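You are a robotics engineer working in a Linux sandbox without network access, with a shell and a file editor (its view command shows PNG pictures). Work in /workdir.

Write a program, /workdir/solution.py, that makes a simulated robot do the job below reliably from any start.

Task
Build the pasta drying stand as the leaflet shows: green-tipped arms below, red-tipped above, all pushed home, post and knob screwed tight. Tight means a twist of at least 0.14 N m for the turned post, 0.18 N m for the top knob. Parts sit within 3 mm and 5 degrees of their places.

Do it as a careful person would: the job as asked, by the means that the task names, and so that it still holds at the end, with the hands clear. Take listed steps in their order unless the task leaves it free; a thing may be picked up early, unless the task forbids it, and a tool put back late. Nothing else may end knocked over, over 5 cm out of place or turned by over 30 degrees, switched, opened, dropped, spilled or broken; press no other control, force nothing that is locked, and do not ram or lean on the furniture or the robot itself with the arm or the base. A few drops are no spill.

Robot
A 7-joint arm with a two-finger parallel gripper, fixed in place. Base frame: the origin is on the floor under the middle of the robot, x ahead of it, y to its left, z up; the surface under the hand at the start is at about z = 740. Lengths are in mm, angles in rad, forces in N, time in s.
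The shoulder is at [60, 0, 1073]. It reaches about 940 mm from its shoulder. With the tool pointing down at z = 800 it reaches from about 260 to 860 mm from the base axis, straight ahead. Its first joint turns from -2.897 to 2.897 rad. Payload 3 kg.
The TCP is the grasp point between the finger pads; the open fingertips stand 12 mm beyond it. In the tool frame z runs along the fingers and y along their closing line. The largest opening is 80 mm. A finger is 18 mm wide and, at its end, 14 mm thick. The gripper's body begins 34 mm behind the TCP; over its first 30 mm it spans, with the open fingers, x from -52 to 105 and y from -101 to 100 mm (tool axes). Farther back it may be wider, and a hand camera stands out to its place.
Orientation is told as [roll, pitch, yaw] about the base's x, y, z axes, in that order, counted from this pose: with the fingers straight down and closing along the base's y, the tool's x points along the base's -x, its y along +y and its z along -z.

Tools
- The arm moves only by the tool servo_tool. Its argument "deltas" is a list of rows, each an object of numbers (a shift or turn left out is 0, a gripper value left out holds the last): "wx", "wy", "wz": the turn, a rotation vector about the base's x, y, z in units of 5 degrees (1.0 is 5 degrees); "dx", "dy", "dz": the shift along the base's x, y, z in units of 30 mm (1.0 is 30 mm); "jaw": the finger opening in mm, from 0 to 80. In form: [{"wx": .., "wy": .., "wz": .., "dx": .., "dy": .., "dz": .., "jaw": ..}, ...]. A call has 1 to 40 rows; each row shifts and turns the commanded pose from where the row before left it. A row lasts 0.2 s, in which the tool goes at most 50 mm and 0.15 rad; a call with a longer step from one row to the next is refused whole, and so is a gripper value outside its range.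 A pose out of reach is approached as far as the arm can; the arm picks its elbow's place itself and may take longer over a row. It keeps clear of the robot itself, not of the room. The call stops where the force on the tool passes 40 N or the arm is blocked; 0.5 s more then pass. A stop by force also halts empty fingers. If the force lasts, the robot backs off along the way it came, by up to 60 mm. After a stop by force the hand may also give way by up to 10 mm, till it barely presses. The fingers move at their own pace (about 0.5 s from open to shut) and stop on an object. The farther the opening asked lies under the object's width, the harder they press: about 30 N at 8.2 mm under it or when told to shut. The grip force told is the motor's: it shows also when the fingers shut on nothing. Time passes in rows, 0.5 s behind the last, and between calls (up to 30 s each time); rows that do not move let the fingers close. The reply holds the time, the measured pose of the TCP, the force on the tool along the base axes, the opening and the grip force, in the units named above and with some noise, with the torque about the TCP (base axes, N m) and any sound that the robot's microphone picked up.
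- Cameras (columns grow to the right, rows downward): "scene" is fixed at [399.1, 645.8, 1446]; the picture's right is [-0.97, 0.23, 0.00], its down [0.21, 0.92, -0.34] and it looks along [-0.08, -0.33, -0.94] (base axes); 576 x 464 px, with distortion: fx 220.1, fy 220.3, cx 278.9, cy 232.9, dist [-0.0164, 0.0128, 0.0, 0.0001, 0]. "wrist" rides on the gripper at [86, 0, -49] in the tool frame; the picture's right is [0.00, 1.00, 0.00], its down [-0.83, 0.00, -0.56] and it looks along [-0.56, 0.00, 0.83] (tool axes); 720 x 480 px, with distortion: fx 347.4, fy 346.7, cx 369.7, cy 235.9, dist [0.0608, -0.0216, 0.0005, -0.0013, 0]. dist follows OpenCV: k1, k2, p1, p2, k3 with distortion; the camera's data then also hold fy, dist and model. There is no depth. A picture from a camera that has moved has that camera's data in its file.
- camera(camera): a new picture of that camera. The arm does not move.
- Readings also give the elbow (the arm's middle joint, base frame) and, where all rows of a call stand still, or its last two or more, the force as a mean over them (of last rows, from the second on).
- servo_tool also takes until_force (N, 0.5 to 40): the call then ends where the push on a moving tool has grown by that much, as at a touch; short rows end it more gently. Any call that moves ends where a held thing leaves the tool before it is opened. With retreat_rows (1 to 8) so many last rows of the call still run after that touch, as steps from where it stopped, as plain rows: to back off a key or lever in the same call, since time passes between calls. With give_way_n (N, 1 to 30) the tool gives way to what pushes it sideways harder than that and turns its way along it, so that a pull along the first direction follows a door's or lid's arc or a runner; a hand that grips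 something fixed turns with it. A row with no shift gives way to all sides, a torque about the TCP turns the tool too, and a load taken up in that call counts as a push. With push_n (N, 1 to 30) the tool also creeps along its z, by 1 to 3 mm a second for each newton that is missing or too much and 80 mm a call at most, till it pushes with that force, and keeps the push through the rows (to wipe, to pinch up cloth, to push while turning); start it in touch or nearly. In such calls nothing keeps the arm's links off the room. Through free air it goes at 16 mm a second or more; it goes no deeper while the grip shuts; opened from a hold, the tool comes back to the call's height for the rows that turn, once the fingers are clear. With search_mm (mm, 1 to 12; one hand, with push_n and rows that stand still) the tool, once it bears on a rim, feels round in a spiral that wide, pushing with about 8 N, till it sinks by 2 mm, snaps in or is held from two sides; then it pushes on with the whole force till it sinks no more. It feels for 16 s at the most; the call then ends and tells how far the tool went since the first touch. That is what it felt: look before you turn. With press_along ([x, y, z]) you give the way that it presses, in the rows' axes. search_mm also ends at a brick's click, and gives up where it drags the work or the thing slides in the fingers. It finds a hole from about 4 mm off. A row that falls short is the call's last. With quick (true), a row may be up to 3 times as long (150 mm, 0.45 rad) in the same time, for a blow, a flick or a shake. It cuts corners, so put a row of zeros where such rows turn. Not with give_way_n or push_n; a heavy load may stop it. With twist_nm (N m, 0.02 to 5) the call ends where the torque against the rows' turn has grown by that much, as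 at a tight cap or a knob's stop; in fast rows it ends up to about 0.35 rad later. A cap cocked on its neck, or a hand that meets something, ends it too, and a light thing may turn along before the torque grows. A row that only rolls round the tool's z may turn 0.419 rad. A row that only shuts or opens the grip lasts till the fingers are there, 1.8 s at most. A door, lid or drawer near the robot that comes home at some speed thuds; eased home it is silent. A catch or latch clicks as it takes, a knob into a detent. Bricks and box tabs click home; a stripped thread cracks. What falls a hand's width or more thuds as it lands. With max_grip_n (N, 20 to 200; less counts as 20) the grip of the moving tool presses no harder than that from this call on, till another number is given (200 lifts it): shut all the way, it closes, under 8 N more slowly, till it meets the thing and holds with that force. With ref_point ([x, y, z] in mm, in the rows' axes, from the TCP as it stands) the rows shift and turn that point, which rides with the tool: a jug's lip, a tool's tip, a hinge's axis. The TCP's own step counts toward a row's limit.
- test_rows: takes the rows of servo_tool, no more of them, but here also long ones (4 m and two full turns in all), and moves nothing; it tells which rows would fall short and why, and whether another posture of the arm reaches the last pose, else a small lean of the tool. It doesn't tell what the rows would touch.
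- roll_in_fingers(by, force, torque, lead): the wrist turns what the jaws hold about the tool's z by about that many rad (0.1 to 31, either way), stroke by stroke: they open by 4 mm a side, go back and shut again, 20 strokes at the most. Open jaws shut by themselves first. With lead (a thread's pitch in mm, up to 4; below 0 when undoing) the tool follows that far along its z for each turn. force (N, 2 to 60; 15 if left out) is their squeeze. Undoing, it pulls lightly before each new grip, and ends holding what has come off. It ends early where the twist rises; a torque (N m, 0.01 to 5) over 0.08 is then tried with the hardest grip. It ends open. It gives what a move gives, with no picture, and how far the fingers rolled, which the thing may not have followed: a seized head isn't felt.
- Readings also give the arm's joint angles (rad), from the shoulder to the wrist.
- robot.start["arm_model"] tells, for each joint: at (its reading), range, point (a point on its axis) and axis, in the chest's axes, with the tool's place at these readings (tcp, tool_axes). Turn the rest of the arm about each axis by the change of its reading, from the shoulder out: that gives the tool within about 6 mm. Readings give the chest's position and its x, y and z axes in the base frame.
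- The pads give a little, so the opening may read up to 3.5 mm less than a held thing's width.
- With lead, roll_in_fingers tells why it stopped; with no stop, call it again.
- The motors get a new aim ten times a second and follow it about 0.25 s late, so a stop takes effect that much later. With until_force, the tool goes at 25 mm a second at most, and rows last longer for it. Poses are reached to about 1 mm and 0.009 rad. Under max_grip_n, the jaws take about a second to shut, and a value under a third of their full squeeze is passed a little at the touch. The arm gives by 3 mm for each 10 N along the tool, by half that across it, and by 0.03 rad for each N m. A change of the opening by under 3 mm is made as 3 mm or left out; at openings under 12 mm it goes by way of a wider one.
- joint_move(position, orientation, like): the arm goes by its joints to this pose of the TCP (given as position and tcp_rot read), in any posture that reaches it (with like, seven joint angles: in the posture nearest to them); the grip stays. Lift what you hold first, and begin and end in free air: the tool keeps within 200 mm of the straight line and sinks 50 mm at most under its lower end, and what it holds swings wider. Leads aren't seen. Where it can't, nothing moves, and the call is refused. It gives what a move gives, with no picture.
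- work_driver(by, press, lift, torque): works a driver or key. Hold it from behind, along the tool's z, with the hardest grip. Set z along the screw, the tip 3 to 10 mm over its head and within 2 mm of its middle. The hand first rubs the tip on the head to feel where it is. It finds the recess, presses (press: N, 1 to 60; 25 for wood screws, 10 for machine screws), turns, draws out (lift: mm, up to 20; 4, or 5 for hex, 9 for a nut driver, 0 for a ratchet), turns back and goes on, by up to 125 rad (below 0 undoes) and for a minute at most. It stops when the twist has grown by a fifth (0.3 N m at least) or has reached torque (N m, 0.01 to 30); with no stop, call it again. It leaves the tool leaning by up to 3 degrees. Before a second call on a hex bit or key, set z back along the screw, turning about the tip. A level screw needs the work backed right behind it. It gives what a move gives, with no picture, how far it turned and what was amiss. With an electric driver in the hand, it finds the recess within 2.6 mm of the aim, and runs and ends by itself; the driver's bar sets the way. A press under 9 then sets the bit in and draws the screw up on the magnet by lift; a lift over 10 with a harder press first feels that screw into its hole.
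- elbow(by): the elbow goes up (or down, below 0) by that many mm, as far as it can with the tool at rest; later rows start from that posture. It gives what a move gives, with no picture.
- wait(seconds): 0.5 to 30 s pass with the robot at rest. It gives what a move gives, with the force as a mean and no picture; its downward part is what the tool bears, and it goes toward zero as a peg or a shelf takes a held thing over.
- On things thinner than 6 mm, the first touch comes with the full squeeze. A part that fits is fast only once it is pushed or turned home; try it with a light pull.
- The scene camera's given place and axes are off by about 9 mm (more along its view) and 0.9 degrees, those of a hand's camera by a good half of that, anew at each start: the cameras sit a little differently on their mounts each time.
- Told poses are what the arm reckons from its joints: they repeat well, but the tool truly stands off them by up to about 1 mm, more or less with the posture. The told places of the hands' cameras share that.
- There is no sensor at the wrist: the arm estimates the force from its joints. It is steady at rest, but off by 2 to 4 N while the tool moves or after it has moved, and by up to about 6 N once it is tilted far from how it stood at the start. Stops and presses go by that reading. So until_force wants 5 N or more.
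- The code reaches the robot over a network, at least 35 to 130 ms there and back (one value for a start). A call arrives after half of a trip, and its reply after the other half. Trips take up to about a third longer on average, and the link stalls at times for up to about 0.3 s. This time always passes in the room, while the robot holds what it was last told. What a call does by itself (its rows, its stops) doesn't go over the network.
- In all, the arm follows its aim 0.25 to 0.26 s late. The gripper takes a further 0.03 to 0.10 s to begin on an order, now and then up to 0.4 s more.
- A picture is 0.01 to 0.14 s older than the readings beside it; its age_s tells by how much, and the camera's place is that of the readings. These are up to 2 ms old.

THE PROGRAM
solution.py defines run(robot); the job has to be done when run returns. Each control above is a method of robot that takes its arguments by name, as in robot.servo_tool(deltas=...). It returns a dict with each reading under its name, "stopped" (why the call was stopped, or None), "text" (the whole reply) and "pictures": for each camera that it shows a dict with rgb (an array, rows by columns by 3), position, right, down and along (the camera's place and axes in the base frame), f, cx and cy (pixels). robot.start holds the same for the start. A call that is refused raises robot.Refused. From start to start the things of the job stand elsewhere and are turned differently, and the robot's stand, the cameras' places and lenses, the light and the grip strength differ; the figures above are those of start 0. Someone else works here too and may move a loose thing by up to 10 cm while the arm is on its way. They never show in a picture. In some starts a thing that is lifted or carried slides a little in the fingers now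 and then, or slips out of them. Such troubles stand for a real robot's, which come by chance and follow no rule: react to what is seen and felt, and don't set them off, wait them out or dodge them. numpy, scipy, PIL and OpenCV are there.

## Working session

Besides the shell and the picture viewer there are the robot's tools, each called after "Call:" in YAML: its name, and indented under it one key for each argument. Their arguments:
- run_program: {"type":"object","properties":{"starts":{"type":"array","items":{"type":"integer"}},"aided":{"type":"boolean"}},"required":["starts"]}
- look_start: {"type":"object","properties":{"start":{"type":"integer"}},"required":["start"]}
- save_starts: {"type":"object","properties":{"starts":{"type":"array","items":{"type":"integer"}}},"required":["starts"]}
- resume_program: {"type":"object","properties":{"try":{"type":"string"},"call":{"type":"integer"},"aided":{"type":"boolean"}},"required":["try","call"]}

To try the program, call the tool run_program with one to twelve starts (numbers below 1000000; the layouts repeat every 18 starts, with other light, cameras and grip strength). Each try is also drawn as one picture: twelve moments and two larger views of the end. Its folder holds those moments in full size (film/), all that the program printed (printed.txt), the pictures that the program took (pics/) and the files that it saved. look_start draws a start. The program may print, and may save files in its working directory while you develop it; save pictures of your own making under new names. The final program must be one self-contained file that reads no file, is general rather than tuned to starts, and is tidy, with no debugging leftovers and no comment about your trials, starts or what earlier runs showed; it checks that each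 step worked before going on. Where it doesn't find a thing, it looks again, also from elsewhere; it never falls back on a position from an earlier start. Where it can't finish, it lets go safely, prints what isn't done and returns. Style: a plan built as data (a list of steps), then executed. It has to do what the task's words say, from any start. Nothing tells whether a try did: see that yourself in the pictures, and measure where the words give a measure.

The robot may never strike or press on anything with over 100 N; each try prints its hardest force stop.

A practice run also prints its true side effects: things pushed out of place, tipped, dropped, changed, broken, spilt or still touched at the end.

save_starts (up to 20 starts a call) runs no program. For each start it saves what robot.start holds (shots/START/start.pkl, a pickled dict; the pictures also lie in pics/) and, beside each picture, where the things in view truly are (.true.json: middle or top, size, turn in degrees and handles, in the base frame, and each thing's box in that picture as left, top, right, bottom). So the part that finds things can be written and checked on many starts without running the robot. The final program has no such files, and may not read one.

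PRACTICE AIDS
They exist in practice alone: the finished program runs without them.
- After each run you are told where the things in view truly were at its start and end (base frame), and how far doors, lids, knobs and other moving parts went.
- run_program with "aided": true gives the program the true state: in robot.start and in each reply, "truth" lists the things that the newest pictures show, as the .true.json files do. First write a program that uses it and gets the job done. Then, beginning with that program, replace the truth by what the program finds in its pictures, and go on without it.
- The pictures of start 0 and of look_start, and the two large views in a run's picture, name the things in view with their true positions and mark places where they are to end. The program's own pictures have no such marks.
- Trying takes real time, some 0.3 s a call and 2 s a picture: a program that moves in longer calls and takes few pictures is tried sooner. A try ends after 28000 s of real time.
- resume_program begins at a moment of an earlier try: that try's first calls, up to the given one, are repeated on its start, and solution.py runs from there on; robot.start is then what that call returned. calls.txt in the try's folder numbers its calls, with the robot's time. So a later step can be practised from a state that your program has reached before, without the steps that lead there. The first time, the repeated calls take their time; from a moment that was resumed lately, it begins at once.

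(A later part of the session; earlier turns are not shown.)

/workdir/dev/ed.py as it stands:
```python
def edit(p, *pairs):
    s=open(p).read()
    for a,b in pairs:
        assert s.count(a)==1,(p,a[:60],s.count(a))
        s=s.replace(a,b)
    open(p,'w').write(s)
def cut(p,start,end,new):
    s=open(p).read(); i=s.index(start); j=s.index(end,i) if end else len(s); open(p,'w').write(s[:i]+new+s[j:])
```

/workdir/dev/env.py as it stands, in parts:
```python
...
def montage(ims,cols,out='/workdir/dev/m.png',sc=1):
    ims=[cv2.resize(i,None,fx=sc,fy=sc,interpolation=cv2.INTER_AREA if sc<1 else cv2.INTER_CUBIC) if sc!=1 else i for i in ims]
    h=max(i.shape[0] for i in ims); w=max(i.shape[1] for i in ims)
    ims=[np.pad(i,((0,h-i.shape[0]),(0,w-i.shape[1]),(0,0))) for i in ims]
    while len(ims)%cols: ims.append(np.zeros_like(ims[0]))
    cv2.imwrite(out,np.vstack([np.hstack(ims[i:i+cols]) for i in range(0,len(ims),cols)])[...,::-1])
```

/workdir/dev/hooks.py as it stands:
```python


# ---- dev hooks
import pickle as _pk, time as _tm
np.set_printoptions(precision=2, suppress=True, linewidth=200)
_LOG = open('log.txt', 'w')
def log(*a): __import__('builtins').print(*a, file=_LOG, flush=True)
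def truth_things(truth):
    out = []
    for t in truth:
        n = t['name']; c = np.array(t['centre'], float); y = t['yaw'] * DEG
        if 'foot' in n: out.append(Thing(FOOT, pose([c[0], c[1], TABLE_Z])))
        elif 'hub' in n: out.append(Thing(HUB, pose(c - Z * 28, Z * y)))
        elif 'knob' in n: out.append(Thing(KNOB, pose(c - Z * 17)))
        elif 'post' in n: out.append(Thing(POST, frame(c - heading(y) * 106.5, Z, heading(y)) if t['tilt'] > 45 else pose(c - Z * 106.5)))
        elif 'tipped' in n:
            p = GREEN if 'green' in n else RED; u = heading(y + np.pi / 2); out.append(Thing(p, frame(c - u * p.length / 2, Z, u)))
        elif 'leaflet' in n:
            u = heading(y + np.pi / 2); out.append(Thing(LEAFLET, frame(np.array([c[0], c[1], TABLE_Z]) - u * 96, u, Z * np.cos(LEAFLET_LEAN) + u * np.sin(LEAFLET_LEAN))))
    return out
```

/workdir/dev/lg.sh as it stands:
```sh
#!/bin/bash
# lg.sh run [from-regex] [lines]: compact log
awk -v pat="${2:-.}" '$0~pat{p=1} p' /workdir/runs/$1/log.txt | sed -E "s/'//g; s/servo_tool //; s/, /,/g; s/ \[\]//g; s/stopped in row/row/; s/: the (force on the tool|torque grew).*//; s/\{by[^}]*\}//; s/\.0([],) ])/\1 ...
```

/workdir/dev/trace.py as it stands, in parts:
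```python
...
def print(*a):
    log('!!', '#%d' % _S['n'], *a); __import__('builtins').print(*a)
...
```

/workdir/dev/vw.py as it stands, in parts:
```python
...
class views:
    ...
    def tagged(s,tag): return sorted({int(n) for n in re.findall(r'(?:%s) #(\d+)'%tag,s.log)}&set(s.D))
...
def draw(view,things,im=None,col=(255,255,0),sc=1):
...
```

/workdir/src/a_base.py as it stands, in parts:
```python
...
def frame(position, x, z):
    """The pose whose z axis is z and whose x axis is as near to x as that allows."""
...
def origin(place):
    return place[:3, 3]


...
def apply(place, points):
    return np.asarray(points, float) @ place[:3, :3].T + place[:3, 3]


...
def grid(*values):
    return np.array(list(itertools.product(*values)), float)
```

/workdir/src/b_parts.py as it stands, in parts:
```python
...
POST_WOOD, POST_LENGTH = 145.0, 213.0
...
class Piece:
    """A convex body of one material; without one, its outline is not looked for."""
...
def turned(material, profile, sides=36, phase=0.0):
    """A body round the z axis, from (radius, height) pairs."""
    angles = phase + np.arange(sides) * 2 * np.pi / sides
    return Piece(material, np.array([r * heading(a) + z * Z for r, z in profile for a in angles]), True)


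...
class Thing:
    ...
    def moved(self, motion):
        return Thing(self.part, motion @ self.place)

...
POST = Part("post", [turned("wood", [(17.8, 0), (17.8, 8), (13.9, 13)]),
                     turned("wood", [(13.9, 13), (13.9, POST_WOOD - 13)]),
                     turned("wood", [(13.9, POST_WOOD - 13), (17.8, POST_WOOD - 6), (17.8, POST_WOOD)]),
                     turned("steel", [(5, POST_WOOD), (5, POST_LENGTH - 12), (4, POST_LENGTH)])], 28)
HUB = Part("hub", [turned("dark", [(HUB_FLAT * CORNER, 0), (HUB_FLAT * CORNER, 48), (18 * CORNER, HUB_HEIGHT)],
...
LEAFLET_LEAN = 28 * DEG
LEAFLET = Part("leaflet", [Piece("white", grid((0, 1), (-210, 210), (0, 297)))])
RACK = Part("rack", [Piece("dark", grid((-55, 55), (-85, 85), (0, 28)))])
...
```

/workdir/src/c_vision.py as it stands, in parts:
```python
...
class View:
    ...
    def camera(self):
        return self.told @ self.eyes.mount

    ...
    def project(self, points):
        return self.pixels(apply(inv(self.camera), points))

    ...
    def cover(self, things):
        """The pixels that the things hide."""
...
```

```bash
cd /workdir && ls runs/028_start1 runs/028_start1/film | head -40; cat runs/028_start1/printed.txt | head; W=200 dev/lg.sh 028_start9 '.' 300 | grep "inspect\|!!\|stopped\|row\|end" | head -50; W=200 dev/lg.sh 028_start1 'push green 4' 12; sed -n '366,372p' runs/028_start1/calls.txt | cut -c1-200
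```

```text
runs/028_start1:
calls.txt
film
film.png
log.txt
model.pkl
pics
printed.txt
solution.py
states.pkl
views.pkl

runs/028_start1/film:
00_0s.png
01_23s.png
02_54s.png
03_80s.png
04_169s.png
05_240s.png
06_315s.png
07_443s.png
08_593s.png
09_732s.png
10_903s.png
11_1067s.png
The stand is built.
 hold #26 {wo:0.78,st:0.78} end [-100.2,0,0.5] seen [-99.8,0.5,1.2] pitch -0 err [0.6,-0.7,-0.3] yaw 90.2 tilt 90.0/90 gap 27.3 23.1
 hold #33 {wo:0.7,st:0.96} end [-100.2,0,0.5] seen [-99.9,0.5,1.3] pitch -0 err [0.8,-1.1,1.2] tilt 0.1/0 gap 27.3 22.9
 #42 {until_force:6} p [324.2,458.8,868] F [1.9,1.6,0.1] T [0.11,-0.04,0.09] gap 27.3 row 4
 inspect  foot 136 post-foot -6 knob-post 92 hub -74.0
 inspect  foot 136 post-foot 9 knob-post 77 hub -74.0
 #95 {twist_nm:0.22} p [326.2,457.1,861.8] F [0.8,1.2,-3.1] T [-0.05,-0.28,-0.19] gap 27 row 4
 #100 {twist_nm:0.22} p [324.6,458.2,861.2] F [1.3,0.7,-3.3] T [-0.09,-0.35,-0.19] gap 27.3 row 3
 #105 {twist_nm:0.22} p [324.5,457.6,861] F [-0.9,0.8,-2.7] T [-0.02,-0.15,-0.1] gap 27.3 row 4
 #110 {twist_nm:0.22} p [326.2,457.8,861.7] F [1.5,2.5,-1.7] T [-0.13,-0.1,-0.15] gap 27 row 3
 inspect  foot 137 post-foot -5 knob-post 90 hub -74.0
 #124 {until_force:12} p [578.4,556.3,800.8] F [0.3,0.1,-0.2] T [0.19,0.05,0.1] gap 79.9 row 11
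!! #126 Setback in slide the hub onto the pin:the fingers met something
 inspect  foot 137 post-foot -5 knob-post 90 hub -70.0
 hold #160 {da:0.68} end [0.3,-0,37.7] seen [0.3,0.3,38.4] pitch -0.7 err [-0.2,-0.4,-0.4] yaw -0.1 tilt 0.6/0 gap 58.1 22.7
 #164 {until_force:6} p [324.3,459.1,944.8] F [-0.1,-0.3,0.7] T [-0.04,0.11,0.16] gap 58.1 row 5
 inspect [3.2,3,3.4] foot 137 post-foot -5 knob-post 90 hub -45.0
 hold #191 {wo:0.73} end [0.5,0,20.3] seen [0.7,0.2,21.1] pitch 0.9 err [-0.2,-0.6,-0.7] tilt 0.8/0 gap 31.1 23.1
 #195 {until_force:6} p [324.2,458.8,991.1] F [0.2,0.2,0.8] T [0.12,0.01,0.05] gap 31.3 row 2
 inspect [2.9,2.7,3.6] foot 137 post-foot -5 knob-post 110 hub -45.0
 inspect [3.1,3,3.5] foot 137 post-foot 3 knob-post 112 hub -36.0
 #234 {twist_nm:0.22} p [324.1,458.6,983] F [-0.7,0.2,-0.6] T [0.18,-0.07,0] gap 30.8 row 3
 #239 {twist_nm:0.22} p [324.1,458.6,982.7] F [-1.3,0.3,0] T [-0.18,0.11,-0.05] gap 30.8 row 3
 #244 {twist_nm:0.22} p [324.1,458.5,982.5] F [-0.4,0.4,-0.4] T [0,-0.01,-0.1] gap 31.1 row 3
 #249 {twist_nm:0.22} p [324.6,458.4,982.3] F [-0.5,0.9,0.1] T [0,0,-0.17] gap 31.1 row 3
 inspect [3.4,2.7,4.2] foot 137 post-foot -1 knob-post 111 hub -40.0
 hold #268 {wo:0.94,gr:0.99} end [-85.6,0,0] seen [-85.1,0.4,0.1] pitch 0.1 err [0.6,0.2,0.2] yaw -0.1 tilt 90.0/90 gap 11.1 22.9
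 hold #275 {wo:0.74,gr:1.0} end [-85.6,0,0] seen [-85.4,0.3,-0.4] pitch -0.3 err [0.1,-0.2,0.6] yaw 0.3 tilt 90.5/90 gap 11.1 22.9
 hold #284 {wo:0.79,gr:1.0} end [-85.6,0,0] seen [-85,-0,-1] pitch -0.7 err [-0,-0,-0] yaw 0.1 tilt 90.6/90 gap 11.1 22.7
 hold #304 {wo:0.95,gr:0.95} end [-86.5,-0,-0.2] seen [-85.9,0.2,-0.2] pitch -0.1 err [1,-0.1,0.1] yaw -0 tilt 90.1/90 gap 11.1 22.9
 hold #311 {wo:0.75,gr:0.98} end [-86.5,-0,-0.2] seen [-86,0.2,-0.5] pitch -0.3 err [-0.1,0.4,0.2] yaw 0.2 tilt 90.3/90 gap 11.1 22.6
 hold #315 {wo:0.71,gr:0.97} end [-86.5,-0,-0.2] seen [-85.7,-0.1,-0.5] pitch -0.3 err [-0.7,0.1,0] yaw -0.5 tilt 90.6/90 gap 11.1 23.0
 hold #331 {wo:0.85,gr:0.98} end [-85.8,0,0.2] seen [-85.1,0.3,0.3] pitch 0 err [0.5,0.3,0.1] yaw -0 tilt 89.9/90 gap 11.1 22.7
 hold #338 {wo:0.62,gr:0.98} end [-85.8,0,0.2] seen [-85.5,0.4,-0.7] pitch -0.6 err [-0.1,-0.1,-0] yaw -0.1 tilt 90.5/90 gap 11.1 23.0
 hold #344 {wo:0.72,gr:0.98} end [-85.8,0,0.2] seen [-85.3,0.1,0.3] pitch -0.2 err [0.3,-0.2,0.2] yaw 0 tilt 90.1/90 gap 11.1 22.9
 hold #362 {wo:0.91,gr:0.97} end [-86.2,0,-0] seen [-85.5,0.3,-0] pitch 0 err [0.4,0.6,0.2] yaw -0 tilt 90.0/90 gap 11.1 23.4
 hold #369 {wo:0.71,gr:0.98} end [-86.2,0,-0] seen [-85.7,0.4,-0.8] pitch -0.5 err [0.2,0.1,0.6] yaw 0.3 tilt 90.4/90 gap 11.1 23.3
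 hold #373 {wo:0.75,gr:0.98} end [-86.2,0,-0] seen [-85.5,0,-0.9] pitch -0.7 err [0.1,0.2,0.2] yaw -0 tilt 90.4/90 gap 11.1 22.9
 hold #390 {wo:0.89,re:0.95} end [-81.7,-0,0.3] seen [-80.5,0,0.8] pitch 0.3 err [0.7,0,-0.1] yaw -0.1 tilt 89.7/90 gap 11.1 23.0
 hold #397 {wo:0.65,re:0.97} end [-81.7,-0,0.3] seen [-81,0.1,-0.3] pitch -0.5 err [-0.2,-0.3,0] yaw 0.4 tilt 90.6/90 gap 11.1 23.1
 hold #402 {wo:0.7,re:0.96} end [-81.7,-0,0.3] seen [-81,0.5,0] pitch -0.3 err [-0.3,0.3,0.1] yaw -0.2 tilt 90.6/90 gap 11.1 22.7
 hold #419 {wo:0.92,re:0.94} end [-81.9,-0,0.4] seen [-81.1,0.3,1.1] pitch 0.4 err [1,0.6,0] yaw 0.1 tilt 89.6/90 gap 11.1 23.1
 hold #427 {wo:0.96,re:1.0} end [-81.9,-0,0.4] seen [-81.8,0.3,0.1] pitch -0.5 err [0.2,0.5,-0.3] yaw -0.5 tilt 90.5/90 gap 11.1 23.3
 hold #435 {wo:1,re:1.0} end [-81.9,-0,0.4] seen [-81.8,0.1,0] pitch -0.5 err [0.6,0.3,-0.6] yaw -0.4 tilt 90.6/90 gap 11.1 23.0
 hold #454 {wo:0.82,re:0.98} end [-82.2,0,0.2] seen [-80.8,0.2,1] pitch 0.5 err [1.4,0.9,-0.1] yaw -0.3 tilt 89.5/90 gap 11.1 22.6
 hold #461 {wo:0.95,re:0.99} end [-82.2,0,0.2] seen [-81.5,0.2,-0.2] pitch -0.5 err [-0.3,-0.5,-0] yaw 0.4 tilt 90.5/90 gap 11.1 22.7
 hold #465 {wo:0.94,re:0.94} end [-82.2,0,0.2] seen [-81.4,-0.3,-0.3] pitch -0.6 err [0.1,-0.7,0.4] yaw -0.2 tilt 90.8/90 gap 11.1 23.7
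 hold #481 {wo:0.87,re:0.99} end [-81.8,0,-0.7] seen [-80.8,0.1,-0] pitch 0.4 err [0.7,0.1,0.2] yaw -0.2 tilt 89.7/90 gap 11.1 23.0
 hold #489 {wo:0.9,re:0.92} end [-81.8,0,-0.7] seen [-81.5,0.1,-0.7] pitch -0.3 err [0,-0.4,0.4] yaw 0.2 tilt 90.3/90 gap 11.1 23.5
 hold #493 {wo:0.92,re:0.93} end [-81.8,0,-0.7] seen [-81.6,0.5,-1.1] pitch -0.6 err [0.1,-0.1,0.1] yaw -0.4 tilt 90.6/90 gap 11.1 22.8
!! #529 The stand is built.
366 777.4 s servo_tool
367 778.2 s servo_tool
368 778.9 s servo_tool
369 779.6 s servo_tool
370 780.5 s servo_tool
371 781.5 s servo_tool
372 781.5 s camera
```

```bash
cd /workdir && for r in 028_start9 028_start0 027_start3; do echo $r; W=200 dev/lg.sh $r '.' 400 | grep "roll_in\|inspect\|twist_nm" | head -32; done; W=200 dev/lg.sh 028_start9 '.' 400 | grep gauge | tail -1
```

```text
028_start9
 inspect  foot 136 post-foot -6 knob-post 92 hub -74.0
 #64 roll_in_fingers  p [324.7,458.8,951.5] F [0,0.1,0.3] T [0.19,0.02,0.06] gap 18.1 [rolled:10.001] 
 #65 roll_in_fingers  p [324.7,458.2,949.1] F [0.5,0.3,0.3] T [0.13,0.08,-0.01] gap 18.1 [rolled:10.001] 
 #66 roll_in_fingers  p [324.6,458,948.1] F [-0.8,0.5,-0.1] T [0,-0.14,0.02] gap 18.1 [rolled:4.887] the twist at the wrist rose to the torqu
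 inspect  foot 136 post-foot 9 knob-post 77 hub -74.0
 #90 {twist_nm:0.22} p [324.7,458,861] F [2.7,1.1,6] T [0.12,-0.2,0] gap 27.3 
 #95 {twist_nm:0.22} p [326.2,457.1,861.8] F [0.8,1.2,-3.1] T [-0.05,-0.28,-0.19] gap 27 row 4
 #100 {twist_nm:0.22} p [324.6,458.2,861.2] F [1.3,0.7,-3.3] T [-0.09,-0.35,-0.19] gap 27.3 row 3
 #105 {twist_nm:0.22} p [324.5,457.6,861] F [-0.9,0.8,-2.7] T [-0.02,-0.15,-0.1] gap 27.3 row 4
 #110 {twist_nm:0.22} p [326.2,457.8,861.7] F [1.5,2.5,-1.7] T [-0.13,-0.1,-0.15] gap 27 row 3
 inspect  foot 137 post-foot -5 knob-post 90 hub -74.0
 inspect  foot 137 post-foot -5 knob-post 90 hub -70.0
 inspect [3.2,3,3.4] foot 137 post-foot -5 knob-post 90 hub -45.0
 inspect [2.9,2.7,3.6] foot 137 post-foot -5 knob-post 110 hub -45.0
 #212 roll_in_fingers  p [324.1,458.7,989.6] F [0.3,0,-0.7] T [0.16,0.07,0] gap 48.3 [rolled:10.001] 
 #213 roll_in_fingers  p [323.9,458.5,987.8] F [0.5,0.7,0.6] T [0.14,0.09,0.03] gap 48.3 [rolled:10.001] 
 #214 roll_in_fingers  p [324.5,458.6,985.4] F [0.1,0.7,0.1] T [-0.04,-0.02,0.07] gap 48.3 [rolled:10.001] 
 #215 roll_in_fingers  p [324.4,458.1,983.7] F [-0.8,1.2,-0.8] T [-0.13,-0.07,0.09] gap 48.1 [rolled:7.487] the twist at the wrist rose to the torqu
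 inspect [3.1,3,3.5] foot 137 post-foot 3 knob-post 112 hub -36.0
 #234 {twist_nm:0.22} p [324.1,458.6,983] F [-0.7,0.2,-0.6] T [0.18,-0.07,0] gap 30.8 row 3
 #239 {twist_nm:0.22} p [324.1,458.6,982.7] F [-1.3,0.3,0] T [-0.18,0.11,-0.05] gap 30.8 row 3
 #244 {twist_nm:0.22} p [324.1,458.5,982.5] F [-0.4,0.4,-0.4] T [0,-0.01,-0.1] gap 31.1 row 3
 #249 {twist_nm:0.22} p [324.6,458.4,982.3] F [-0.5,0.9,0.1] T [0,0,-0.17] gap 31.1 row 3
 inspect [3.4,2.7,4.2] foot 137 post-foot -1 knob-post 111 hub -40.0
028_start0
 inspect  foot -36 post-foot 89 knob-post -35 hub -119.0
 inspect  foot -36 post-foot 165 knob-post -111 hub -119.0
 #118 roll_in_fingers  p [301,513.2,951.8] F [0.3,-0.7,-0.7] T [0.07,0.01,0.05] gap 17.9 [rolled:10.001] 
 #119 roll_in_fingers  p [301.5,513.4,949.5] F [0.3,-1.2,1.4] T [0.2,0.1,0.03] gap 17.9 [rolled:10.001] 
 #120 roll_in_fingers  p [301.4,513,949] F [-0.2,0.4,-0.2] T [-0.09,-0.09,0.03] gap 17.9 [rolled:4.171] the twist at the wrist rose to the torqu
 inspect  foot -37 post-foot -178 knob-post -127 hub -119.0
 #141 {twist_nm:0.22} p [299.9,513.1,861.5] F [1.7,-5.2,0.1] T [-0.17,0.3,0.69] gap 27.2 row 3
 #146 {twist_nm:0.22} p [301.1,513,861.9] F [1.8,-4.2,-0.8] T [-0.14,0.32,0.34] gap 26.9 row 3
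 #151 {twist_nm:0.22} p [301.4,513.6,862] F [2,-3.8,-0.8] T [-0.35,0.19,0.44] gap 26.9 row 2
 #156 {twist_nm:0.22} p [300.9,513.1,861.5] F [1.6,-3.7,0] T [-0.23,0.14,0.29] gap 27.2 row 3
 inspect  foot -35 post-foot 168 knob-post -115 hub -119.0
 inspect  foot -35 post-foot 168 knob-post -115 hub -47.0
 inspect [3.2,3.1,3.7] foot -35 post-foot 168 knob-post -115 hub -40.0
 inspect [3.2,3.2,3.4] foot -35 post-foot 168 knob-post -115 hub -40.0
 inspect [3.3,3.1,3.3] foot -35 post-foot 168 knob-post -115 hub -40.0
 inspect [3,2.8,3.7] foot -35 post-foot 168 knob-post -115 hub -40.0
 inspect [3.2,3.2,3.4] foot -35 post-foot 168 knob-post -115 hub -40.0
027_start3
 inspect  [(foot,-33),( hub,169),(post,-64),(knob,55)]
 #87 roll_in_fingers  p [235.5,553.1,952.8] F [-1.1,0.1,0.2] T [0.13,-0.04,-0.11] gap 17.9 [rolled:10.001] 
 #88 roll_in_fingers  p [235.4,553,950.1] F [0.7,0.3,0.4] T [0.12,0.11,-0.14] gap 17.9 [rolled:10.001] 
 #89 roll_in_fingers  p [234.9,552.9,948.9] F [-0.1,1.9,0.2] T [-0.17,0.05,-0.02] gap 17.9 [rolled:4.887] the twist at the wrist rose to the torqu
 inspect  [(foot,-34),( hub,169),(post,-44),(knob,55)]
 #110 {twist_nm:0.22} p [235.7,551.8,862.5] F [6,1.2,3] T [0.14,0.3,-0.06] gap 27.3 row 5
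 #115 {twist_nm:0.22} p [235.9,551,861.7] F [4.4,-3.6,4.6] T [0.1,0.5,0.3] gap 27 row 3
 #120 {twist_nm:0.22} p [237.1,552.1,861.5] F [5.8,1.3,2.6] T [0.22,0.42,-0.02] gap 27 row 3
 inspect  [(foot,-33),( hub,169),(post,-63),(knob,55)]
 inspect [3.8,4.1,4.2] [(foot,-33),( hub,-168),(post,-63),(knob,55)]
 inspect [4.8,4.6,4.4] [(foot,-33),( hub,-168),(post,-63),(knob,72)]
 inspect [3.9,3.7,4.2] [(foot,-33),( hub,-168),(post,-63),(knob,86)]
 #219 roll_in_fingers  p [235.1,552,990] F [0.5,1.4,0.4] T [-0.03,0.14,0.04] gap 47.8 [rolled:10.001] 
 #220 roll_in_fingers  p [234.7,552.3,987.5] F [0.6,-0.1,0.5] T [0.05,0.12,-0.1] gap 47.8 [rolled:10.001] 
 #221 roll_in_fingers  p [235.1,552,985.7] F [0.8,0.6,1.5] T [0.09,0.18,0.02] gap 47.8 [rolled:10.001] 
 #222 roll_in_fingers  p [235,552,984.4] F [0.3,1.2,0.8] T [-0.16,0.15,-0.01] gap 48.1 [rolled:7.505] the twist at the wrist rose to the torqu
 inspect [4,4.2,4.1] [(foot,-33),( hub,-161),(post,-55),(knob,80)]
 #240 {twist_nm:0.22} p [236,552.1,982.6] F [1,1.1,1.4] T [-0.11,0.12,0.01] gap 31.2 row 2
 #245 {twist_nm:0.22} p [236,551.8,982.3] F [-0.6,0.3,0.2] T [0.06,-0.13,-0.13] gap 31.2 row 7
 #250 {twist_nm:0.22} p [235.9,551.7,982.1] F [0.5,1.6,0.7] T [0.01,0.14,-0.02] gap 30.9 row 2
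 inspect [3.9,3.7,4] [(foot,-33),( hub,-169),(post,-64),(knob,70)]
 gauge #528 {re:0.95} gap 0 err [0.3,-0.1,0.4] yaw -0.1 tilt 91.4/92 true gap 0.2 z 943 foot 138 post-foot -1 knob-post 111 hub -40.0
```

```bash
cd /workdir && grep -n "==" runs/028_start9/log.txt | sed -n 7,10p; sed -n '226,235p' runs/028_start9/calls.txt
cat > solution.py <<'EOF'
import numpy as np
L=open('log.txt','w')
def log(*a): print(*a,file=L,flush=True)
def run(robot):
    def tr():
        t={x['name'][-4:]:x['yaw'] for x in robot.camera(camera='scene')['truth']}
        w=lambda a:(a+180)%360-180
        return 'foot %s post-foot %.1f knob-post %.1f'%(t['foot'],w(t['post']-t['foot']),w(t['knob']-t['post']))
    def mv(rows,tag,**k):
        r=robot.servo_tool(deltas=rows,**k)
        log(tag,'yaw %.1f'%np.degrees(r['tcp_rot'][2]),'z',r['position'][2],'F',r['wrist_force'],'T',r['ft_torque'],'gap',r['finger_gap'],r['finger_force'],r['stopped'],tr())
        return r
    still=[{}]*4
    mv(still,'start')
    mv([{'jaw':0}],'close')
    mv([{'dz':-0.1}]+still,'press')
    for i in range(10): mv([{'wz':-0.6}]+still,'cw')
    mv([{'jaw':55}],'open')
    mv([{'wz':1.5,'dz':.025}]*4+still,'back')
    mv([{'jaw':0}],'close')
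    mv([{'dz':-0.1}]*2+still,'press')
    for i in range(3): mv([{'wz':-0.8}]*3+still,'cw')
    mv([{'jaw':55}],'open')
    mv([{'wz':1.2,'dz':.05}]*4+still,'back')
    mv([{'jaw':0}],'close')
    mv([{'dz':-0.1}]+still,'press')
    for i in range(10): mv([{'wz':0.6}]+still,'ccw')
    for i in range(14): mv([{'wz':-0.6}]+still,'cw')
    mv([{'jaw':55}],'open')
    mv([{'dz':1}]*2,'up')
EOF
```

```text
54:== screw the knob down #205 t 389.8
63:== tighten the knob #223 t 583.9
71:== make room round the stand #259 t 626.6
72:== push green-tipped arm 1 home #259 t 626.6
226 588.6 s servo_tool
227 592.0 s servo_tool
228 592.7 s servo_tool
229 593.5 s servo_tool
230 594.2 s servo_tool
231 595.0 s servo_tool
232 596.5 s servo_tool
233 597.2 s servo_tool
234 598.2 s servo_tool
235 599.2 s servo_tool
```

Call:
resume_program:
  try: "028_start9"
  call: 231
  aided: true

```text
start 9: the program ran to its end; ended at 675 s after 100 calls; force stops 0; side effects: none; picture: runs/033_start9/film.png
truly, at the start (base frame, mm): marble foot middle [325.0, 458.0, 758.0], turned 136.0 degrees; arm hub middle [578.0, 557.0, 768.0], turned -74.0 degrees; long green-tipped arm middle [157.0, 784.0, 764.0], turned -45.0 degrees; long green-tipped arm middle [187.0, 754.0, 764.0], turned -45.0 degrees; long green-tipped arm middle [216.0, 724.0, 764.0], turned -45.0 degrees; long green-tipped arm middle [246.0, 694.0, 764.0], turned -45.0 degrees; short red-tipped arm middle [624.0, 317.0, 764.0], turned -45.0 degrees; short red-tipped arm middle [653.0, 287.0, 764.0], turned -45.0 degrees; short red-tipped arm middle [683.0, 258.0, 764.0], turned -45.0 degrees; short red-tipped arm middle [713.0, 228.0, 764.0], turned -45.0 degrees; turned post middle [437.0,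 635.0, 758.0], turned -10.0 degrees; top knob middle [514.0, 312.0, 757.0], turned -138.0 degrees
truly, at the end (base frame, mm): marble foot middle [324.0, 459.0, 758.0], turned 137.0 degrees; arm hub middle [324.0, 459.0, 935.0], turned -45.0 degrees; long green-tipped arm middle [157.0, 784.0, 764.0], turned -45.0 degrees; long green-tipped arm middle [187.0, 754.0, 764.0], turned -45.0 degrees; long green-tipped arm middle [216.0, 724.0, 764.0], turned -45.0 degrees; long green-tipped arm middle [246.0, 694.0, 764.0], turned -45.0 degrees; short red-tipped arm middle [624.0, 317.0, 764.0], turned -45.0 degrees; short red-tipped arm middle [653.0, 287.0, 764.0], turned -45.0 degrees; short red-tipped arm middle [683.0, 258.0, 764.0], turned -45.0 degrees; short red-tipped arm middle [713.0, 228.0, 764.0], turned -45.0 degrees; turned post middle [324.0, 459.0, 869.0], turned 132.0 degrees; top knob middle [324.0, 459.0, 980.0], turned -126.0 degrees
```

```bash
cd /workdir && sed -E 's/, /,/g' runs/033_start9/log.txt | cut -c1-150
```

```text
start yaw 150.0 z 983.3 F [-0.5,0.5,-0.7] T [0.13,0.15,0.04] gap 54.0 0.1 None foot 137.0 post-foot 3.0 knob-post 112.0
close yaw 150.0 z 983.3 F [-0.5,0.5,-0.7] T [0.13,0.16,0.04] gap 30.8 23.2 None foot 137.0 post-foot 3.0 knob-post 112.0
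press yaw 150.0 z 983.3 F [-1.3,-0.8,5.5] T [0.06,0.21,0.02] gap 30.8 22.4 None foot 137.0 post-foot 3.0 knob-post 112.0
cw yaw 147.4 z 983.1 F [-1.3,-1.1,5.7] T [0.13,0.07,0.13] gap 30.8 23.1 None foot 137.0 post-foot 2.0 knob-post 111.0
cw yaw 144.6 z 983.1 F [-1.2,-1.7,6.1] T [0.19,0.01,0.15] gap 30.8 23.0 None foot 137.0 post-foot -1.0 knob-post 111.0
cw yaw 141.3 z 983.0 F [-1.3,-1.5,6.3] T [0.02,0.14,0.16] gap 30.8 23.0 None foot 137.0 post-foot -4.0 knob-post 112.0
cw yaw 138.7 z 983.0 F [-1.1,-1.2,6.2] T [0.1,0.06,0.33] gap 30.8 23.3 None foot 137.0 post-foot -5.0 knob-post 111.0
cw yaw 135.7 z 982.9 F [-1.1,-1.4,6.3] T [0.12,-0.04,0.39] gap 30.8 23.0 None foot 137.0 post-foot -5.0 knob-post 109.0
cw yaw 132.9 z 982.9 F [-1.0,-1.2,7.1] T [-0.06,-0.02,0.35] gap 30.8 23.2 None foot 137.0 post-foot -5.0 knob-post 106.0
cw yaw 129.6 z 982.7 F [-1.4,-2.7,6.5] T [0.08,-0.1,0.39] gap 31.3 23.0 None foot 137.0 post-foot -5.0 knob-post 106.0
cw yaw 126.5 z 982.6 F [-0.7,-0.9,3.9] T [0.1,-0.11,0.38] gap 31.3 22.9 None foot 137.0 post-foot -5.0 knob-post 106.0
cw yaw 123.6 z 982.5 F [-0.6,-0.8,3.5] T [0.14,-0.11,0.28] gap 31.6 23.3 None foot 137.0 post-foot -5.0 knob-post 106.0
cw yaw 120.3 z 982.4 F [-0.1,-0.3,2.7] T [0.17,-0.22,0.26] gap 31.6 23.0 None foot 137.0 post-foot -5.0 knob-post 106.0
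open yaw 120.3 z 982.3 F [-0.4,0.7,-0.9] T [0.13,-0.13,0.12] gap 55.6 0.1 None foot 137.0 post-foot -5.0 knob-post 106.0
back yaw 149.8 z 983.0 F [-0.1,-0.3,-0.2] T [0.01,-0.04,-0.09] gap 55.6 0.2 None foot 137.0 post-foot -5.0 knob-post 106.0
close yaw 149.8 z 983.0 F [0.0,-0.2,-0.2] T [0.01,-0.05,-0.08] gap 31.3 23.1 None foot 137.0 post-foot -5.0 knob-post 106.0
press yaw 149.8 z 982.9 F [-1.5,-2.8,10.0] T [-0.08,0.01,-0.09] gap 31.3 23.5 None foot 137.0 post-foot -5.0 knob-post 106.0
cw yaw 138.2 z 982.2 F [0.5,-5.0,10.4] T [-0.06,-0.02,0.16] gap 31.3 23.1 None foot 137.0 post-foot -5.0 knob-post 106.0
cw yaw 126.7 z 982.2 F [-0.5,-2.8,9.5] T [0.15,0.09,0.46] gap 31.6 22.9 None foot 137.0 post-foot -5.0 knob-post 102.0
cw yaw 114.4 z 982.1 F [-1.0,-0.6,9.0] T [-0.01,0.02,0.15] gap 31.6 22.6 None foot 137.0 post-foot -5.0 knob-post 102.0
open yaw 114.4 z 982.1 F [0.5,0.1,-0.7] T [-0.04,0.07,-0.05] gap 54.5 0.0 None foot 137.0 post-foot -5.0 knob-post 102.0
back yaw 138.0 z 983.2 F [-0.1,0.2,-0.8] T [0.06,-0.02,-0.16] gap 54.5 0.1 None foot 137.0 post-foot -5.0 knob-post 102.0
close yaw 138.0 z 983.2 F [-0.6,-0.4,-0.5] T [0.11,0.01,-0.17] gap 31.1 23.0 None foot 137.0 post-foot -5.0 knob-post 102.0
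press yaw 138.0 z 983.2 F [-1.2,-1.5,5.3] T [0.07,0.02,-0.16] gap 31.1 22.7 None foot 137.0 post-foot -5.0 knob-post 102.0
ccw yaw 140.4 z 983.2 F [-1.7,-2.3,6.0] T [0.23,-0.05,-0.35] gap 31.1 23.1 None foot 137.0 post-foot -3.0 knob-post 102.0
ccw yaw 143.4 z 983.3 F [-1.9,-2.5,5.9] T [0.3,-0.06,-0.26] gap 31.1 22.9 None foot 137.0 post-foot 0.0 knob-post 102.0
ccw yaw 146.5 z 983.3 F [-1.8,-2.7,6.1] T [0.32,0.0,-0.24] gap 31.1 22.9 None foot 137.0 post-foot 3.0 knob-post 102.0
ccw yaw 149.9 z 983.3 F [-1.9,-2.4,6.3] T [0.24,-0.06,-0.22] gap 31.1 22.7 None foot 137.0 post-foot 6.0 knob-post 102.0
ccw yaw 152.7 z 983.3 F [-1.5,-2.5,6.1] T [0.26,-0.01,-0.08] gap 31.1 23.3 None foot 137.0 post-foot 9.0 knob-post 102.0
ccw yaw 155.8 z 983.3 F [-1.7,-2.6,5.5] T [0.27,-0.18,-0.12] gap 31.1 23.2 None foot 137.0 post-foot 12.0 knob-post 102.0
ccw yaw 158.8 z 983.3 F [-1.6,-2.8,5.3] T [0.23,-0.17,-0.14] gap 31.1 22.6 None foot 137.0 post-foot 15.0 knob-post 102.0
ccw yaw 161.9 z 983.4 F [-1.6,-2.6,5.9] T [0.22,-0.2,-0.08] gap 31.1 23.1 None foot 137.0 post-foot 18.0 knob-post 102.0
ccw yaw 165.0 z 983.4 F [-1.4,-2.1,5.4] T [0.3,-0.16,-0.07] gap 31.1 22.7 None foot 137.0 post-foot 21.0 knob-post 102.0
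ccw yaw 168.1 z 983.4 F [-1.6,-2.8,6.0] T [0.17,-0.06,0.0] gap 31.1 22.8 None foot 137.0 post-foot 24.0 knob-post 102.0
cw yaw 165.1 z 983.4 F [-1.4,-2.7,5.5] T [0.12,-0.05,0.06] gap 31.1 23.2 None foot 137.0 post-foot 21.0 knob-post 102.0
cw yaw 162.1 z 983.4 F [-0.8,-2.1,6.1] T [-0.16,0.07,-0.04] gap 31.1 23.4 None foot 137.0 post-foot 18.0 knob-post 102.0
cw yaw 159.4 z 983.4 F [-0.9,-1.6,5.2] T [-0.12,-0.07,0.02] gap 31.1 23.2 None foot 137.0 post-foot 15.0 knob-post 103.0
cw yaw 156.2 z 983.5 F [-0.8,-1.8,5.7] T [-0.21,0.01,0.02] gap 31.1 23.0 None foot 137.0 post-foot 12.0 knob-post 103.0
cw yaw 153.4 z 983.5 F [-1.4,-1.7,5.0] T [-0.09,-0.12,0.05] gap 31.1 23.1 None foot 137.0 post-foot 10.0 knob-post 102.0
cw yaw 150.4 z 983.5 F [-1.4,-2.2,5.4] T [-0.08,-0.08,0.03] gap 31.1 22.9 None foot 137.0 post-foot 8.0 knob-post 103.0
cw yaw 147.2 z 983.6 F [-1.0,-1.8,5.4] T [-0.01,-0.1,0.15] gap 30.8 23.2 None foot 137.0 post-foot 7.0 knob-post 102.0
cw yaw 144.4 z 983.6 F [-1.6,-1.8,5.0] T [-0.09,-0.11,0.01] gap 30.8 23.8 None foot 137.0 post-foot 5.0 knob-post 102.0
cw yaw 141.4 z 983.6 F [-0.2,-3.2,5.0] T [-0.03,-0.15,0.16] gap 30.8 23.0 None foot 137.0 post-foot 2.0 knob-post 102.0
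cw yaw 138.2 z 983.5 F [0.3,-2.8,5.1] T [-0.05,-0.17,0.19] gap 30.8 23.0 None foot 137.0 post-foot -1.0 knob-post 102.0
cw yaw 135.4 z 983.5 F [-0.1,-2.9,5.9] T [-0.06,-0.14,0.25] gap 30.8 22.7 None foot 137.0 post-foot -3.0 knob-post 102.0
cw yaw 132.2 z 983.5 F [0.4,-2.4,5.9] T [-0.11,-0.05,0.25] gap 30.8 22.8 None foot 137.0 post-foot -5.0 knob-post 102.0
cw yaw 129.4 z 983.5 F [0.2,-2.9,5.9] T [-0.1,0.01,0.37] gap 30.8 22.7 None foot 137.0 post-foot -5.0 knob-post 102.0
cw yaw 126.6 z 983.4 F [-1.4,-1.3,5.5] T [-0.08,-0.1,0.41] gap 30.8 23.2 None foot 137.0 post-foot -5.0 knob-post 102.0
open yaw 126.6 z 983.4 F [0.2,1.1,-0.6] T [-0.07,-0.05,0.09] gap 54.8 0.1 None foot 137.0 post-foot -5.0 knob-post 102.0
up yaw 126.1 z 1040.2 F [-0.5,0.4,-0.1] T [0.04,-0.02,-0.03] gap 54.8 0.1 None foot 137.0 post-foot -5.0 knob-post 102.0
```

```bash
cd /workdir
cat dev/env.py | head -30
cat > dev/x.py <<'EOF'
exec(open('/workdir/dev/vw.py').read())
V=views('028_start1'); print(V.tagged('hold')[:4], V.tagged('locate')[:2])
ims=[]
for n in V.tagged('locate')[:1]+V.tagged('hold')[:2]:
    v=V[n]
    th=[v.held.moved(v.tool)] if v.held else [t for t in truth_things(v.d['truth']) if t.part is POST]
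    c=v.project(apply(th[0].place,Z*180)); print(c)
    im=draw(v,th,sc=3); x,y=(c*3).astype(int); x=np.clip(x,200,720*3-200); y=np.clip(y,330,1440-330)
    ims.append(im[y-330:y+330,x-200:x+200])
cv2.imwrite('dev/m.png',np.hstack(ims)[...,::-1])
EOF
timeout 200 python3 dev/x.py
```

```text
import glob, os, pickle, sys
_src=''.join(open(f).read() for f in sorted(glob.glob('/workdir/src/*.py')))
exec(compile(_src,'src','exec'))
exec(open('/workdir/dev/hooks.py').read().replace("open('log.txt', 'w')","sys.stdout"))
DATA={int(d.split('start')[1].split('/')[0]):d for d in sorted(glob.glob('/workdir/runs/02[12]_start*/data.pkl'))}
def load(s): return pickle.load(open(DATA[s],'rb'))
def montage(ims,cols,out='/workdir/dev/m.png',sc=1):
    ims=[cv2.resize(i,None,fx=sc,fy=sc,interpolation=cv2.INTER_AREA if sc<1 else cv2.INTER_CUBIC) if sc!=1 else i for i in ims]
    h=max(i.shape[0] for i in ims); w=max(i.shape[1] for i in ims)
    ims=[np.pad(i,((0,h-i.shape[0]),(0,w-i.shape[1]),(0,0))) for i in ims]
    while len(ims)%cols: ims.append(np.zeros_like(ims[0]))
    cv2.imwrite(out,np.vstack([np.hstack(ims[i:i+cols]) for i in range(0,len(ims),cols)])[...,::-1])
[33, 40, 134, 161] [23, 120]
[363.83  33.29]
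[360.06  92.38]
[360.06  92.38]
```

View /workdir/dev/m.png

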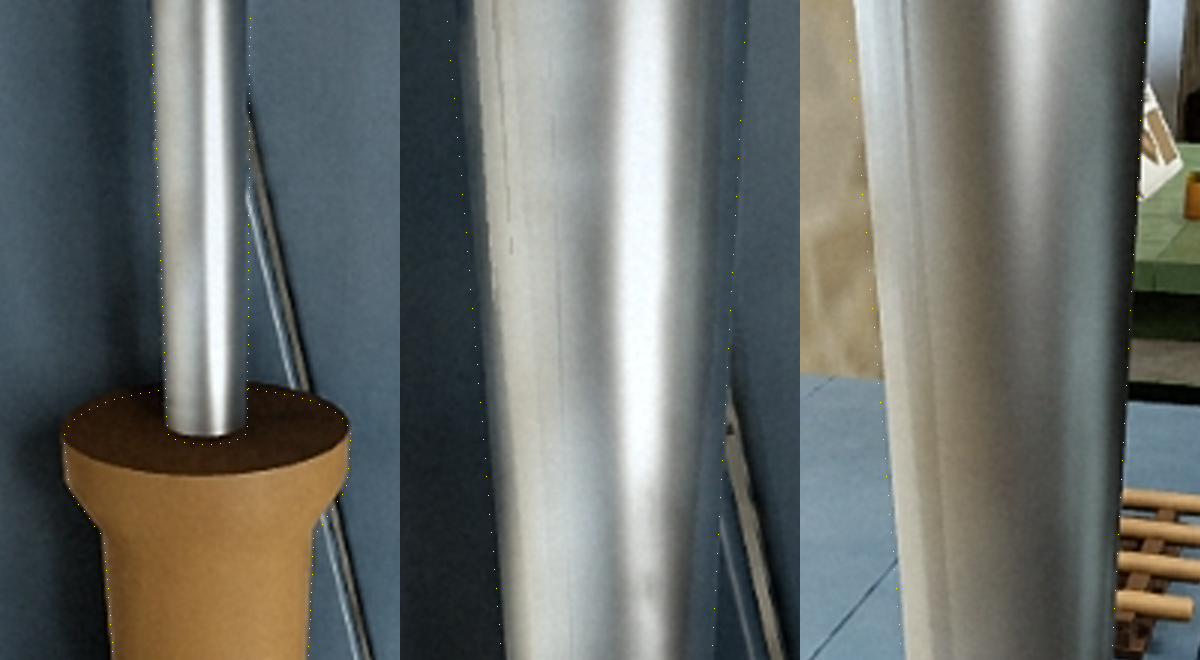

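```bash
cd /workdir && cat > dev/x.py <<'EOF'
exec(open('/workdir/dev/ed.py').read())
edit('src/b_parts.py',
('''turned("steel", [(5, POST_WOOD), (5, POST_LENGTH - 12), (4, POST_LENGTH)])], 28)''',
'''turned("steel", [(4.9, POST_WOOD), (4.9, POST_LENGTH - 13)]),
                     turned("steel", [(3.8, POST_LENGTH - 13), (3.8, POST_LENGTH)])], 28)'''),
('Piece("white", grid((0, 1), (-210, 210), (0, 297)))','Piece("paper", grid((0, 1), (-210, 210), (0, 297)))'))
EOF
python3 dev/x.py
cat > dev/x.py <<'EOF'
exec(open('/workdir/dev/vw.py').read())
ims=[]
for r,n in (('028_start0',35),('028_start0',87)):
    V=views(r); v=V[n]
    print([ (t['centre'],t['yaw'],t['tilt']) for t in v.d['truth'] if 'post' in t['name']], origin(v.tool))
    th=Thing(POST,v.tool@frame((-16.4-106.5,0,-6.8),-Z,X))
    ims.append(draw(v,[th])[:,150:570])
for s in (5,11):
    V=views('028_start%d'%s); v=V[list(V)[0]]
    rgb=v.rgb; sm=cv2.GaussianBlur(rgb,(0,0),.8); r,g,b=np.log(sm+8).transpose(2,0,1)
    ims.append(rgb.astype(np.uint8)[:,150:570])
montage(ims,4,sc=.8)
EOF
timeout 200 python3 dev/x.py; cat dev/t_find.py
```

```text
[([305.0, 509.0, 895.0], -60.0, 1)] [300.62 514.21 911.38]
[([298.0, 516.0, 919.0], 129.0, 3)] [304.8  510.5  934.68]
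exec(open('/workdir/dev/env.py').read())
import time
def mkviews(shots,eyes): return [View(s['pic'],eyes,s['tool'],[Thing(fingers(s['gap']),s['tool'])]) for s in shots]
def draw(view,things,im=None,col=(255,255,0)):
    im=view.rgb.astype(np.uint8).copy() if im is None else im
    bodies=[(t,p) for t in things+view.hand_things for p in t.part.pieces]
    for t in things:
        for p in t.part.pieces:
            P,n=view.outline(t,p,bodies)
            if len(P):
                for u in view.project(P): cv2.circle(im,tuple(int(round(x)) for x in u),0,col)
    return im
if __name__=='__main__':
  ims=[]
  for s in DATA:
    shots,truth=load(s); T=truth_things(truth); eyes=Eyes(None,None); V=mkviews(shots[:3],eyes); t0=time.time()
    ch=Chart(V,TABLE_Z+20,np.array([60,0.]),1100); table=ch.table(); hid=[]
    print('== start',s)
    for part,n in ((LEAFLET,3),(FOOT,3),(POST,3),(HUB,3),(KNOB,3),(GREEN,6),(RED,6)):
        pat,turns,rel=LOOKS[part]; out=''
        for xy,turn,sc in ch.matches(pat,turns,table,n,{LEAFLET:100,FOOT:80,POST:80,HUB:40}.get(part,20)):
            th=Thing(part,pose([*xy,TABLE_Z],Z*turn)@rel)
            e=min([norm(th.middle-t.middle) for t in T if t.part is part]+[999]); out+=f' {sc:.2f}/{e:.0f}'
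            if part is LEAFLET and not hid: hid=[th]
        print(part.name[:5],out,end=' |')
        if part is LEAFLET: ch0=ch; ch=Chart(V,TABLE_Z+20,np.array([60,0.]),1100,hid)
    print(' t=%.1f'%(time.time()-t0))
    m=ch0.maps; im=m['table'][...,None]*[0,0,120]+m['white'][...,None]*[255,255,255]+m['wood'][...,None]*[255,170,0]+m['red'][...,None]*[255,0,0]+m['green'][...,None]*[0,255,0]+m['dark'][...,None]*[120,0,120]
    im=im.clip(0,255).astype(np.uint8); cv2.polylines(im,[((table-ch.corner)/ch.CELL).astype(np.int32)],True,(0,255,255)); ims.append(im[300:860,360:840])
  montage(ims,4)
```

View /workdir/dev/m.png

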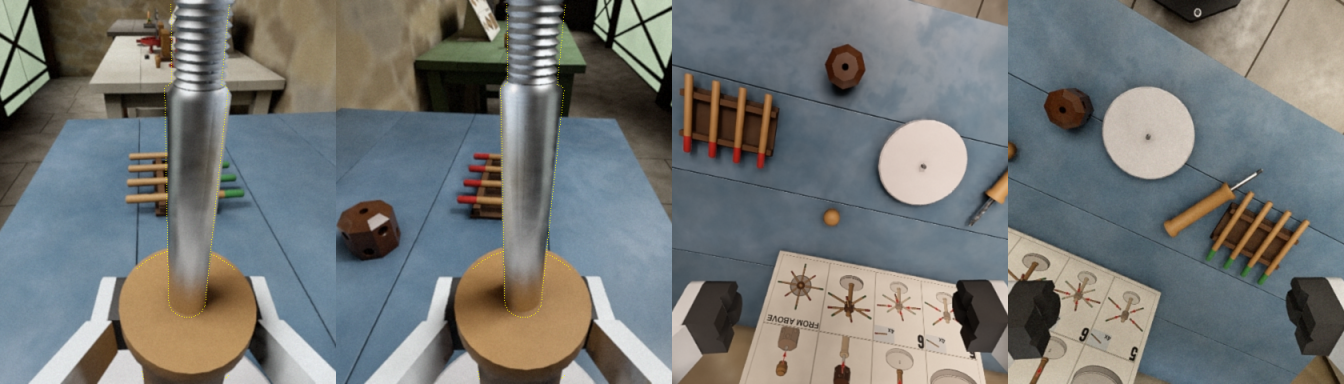

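```bash
cd /workdir && cat > dev/x.py <<'EOF'
exec(open('/workdir/dev/vw.py').read())
for s in (0,1,4,5,8,9,10,11):
    V=views('028_start%d'%s); out=[]
    for n in list(V)[:1]:
        v=V[n]; T=truth_things(v.d['truth'])
        sm=cv2.GaussianBlur(v.rgb,(0,0),.8); r,g,b=np.log(sm+8).transpose(2,0,1)
        level=np.median(sm[...,1][v.maps['table']>.5])
        for nm,m in (('leaf',v.cover([t for t in T if t.part is LEAFLET])),('foot',v.cover([t for t in T if t.part is FOOT])),('tab',(v.maps['table']>.5))):
            m=(cv2.erode(m.astype(np.uint8),np.ones((15,15)))>0)&(v.cover(v.hand_things)==0)
            if m.sum()>50: out.append('%s rg %s gb %s L %s'%(nm,*[np.percentile(x[m],(20,50,80)).round(2) for x in (r-g,g-b,sm[...,1]/level)]))
    print(s,'\n   '.join(out))
EOF
timeout 200 python3 dev/x.py
```

```text
0 foot rg [0.   0.01 0.01] gb [-0.  0.  0.] L [2.03 2.06 2.09]
   tab rg [-0.22 -0.2  -0.18] gb [-0.15 -0.14 -0.13] L [0.87 1.02 1.13]
1 foot rg [0.   0.   0.01] gb [0.02 0.02 0.02] L [1.65 1.7  1.73]
   tab rg [-0.21 -0.19 -0.17] gb [-0.12 -0.1  -0.09] L [0.91 1.01 1.2 ]
4 foot rg [0.01 0.01 0.01] gb [-0.  0.  0.] L [1.78 1.82 1.86]
   tab rg [-0.2  -0.18 -0.15] gb [-0.14 -0.13 -0.11] L [0.91 1.02 1.18]
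5 foot rg [0.07 0.07 0.08] gb [0.04 0.05 0.05] L [1.93 1.98 2.02]
   tab rg [-0.13 -0.12 -0.1 ] gb [-0.09 -0.08 -0.07] L [0.89 1.   1.22]
8 foot rg [-0.01 -0.01 -0.01] gb [-0.01 -0.   -0.  ] L [2.01 2.06 2.09]
   tab rg [-0.25 -0.23 -0.19] gb [-0.14 -0.13 -0.12] L [0.9  1.03 1.22]
9 foot rg [0.05 0.05 0.06] gb [0.04 0.05 0.05] L [1.64 1.68 1.72]
   tab rg [-0.17 -0.16 -0.14] gb [-0.1  -0.08 -0.07] L [0.93 1.   1.08]
10 foot rg [0.02 0.02 0.02] gb [-0.02 -0.02 -0.01] L [1.59 1.6  1.63]
   tab rg [-0.2  -0.18 -0.16] gb [-0.17 -0.16 -0.15] L [0.91 1.01 1.09]
11 foot rg [0.05 0.05 0.05] gb [0.05 0.05 0.06] L [1.73 1.77 1.81]
   tab rg [-0.17 -0.15 -0.13] gb [-0.09 -0.07 -0.06] L [0.93 1.01 1.17]
```

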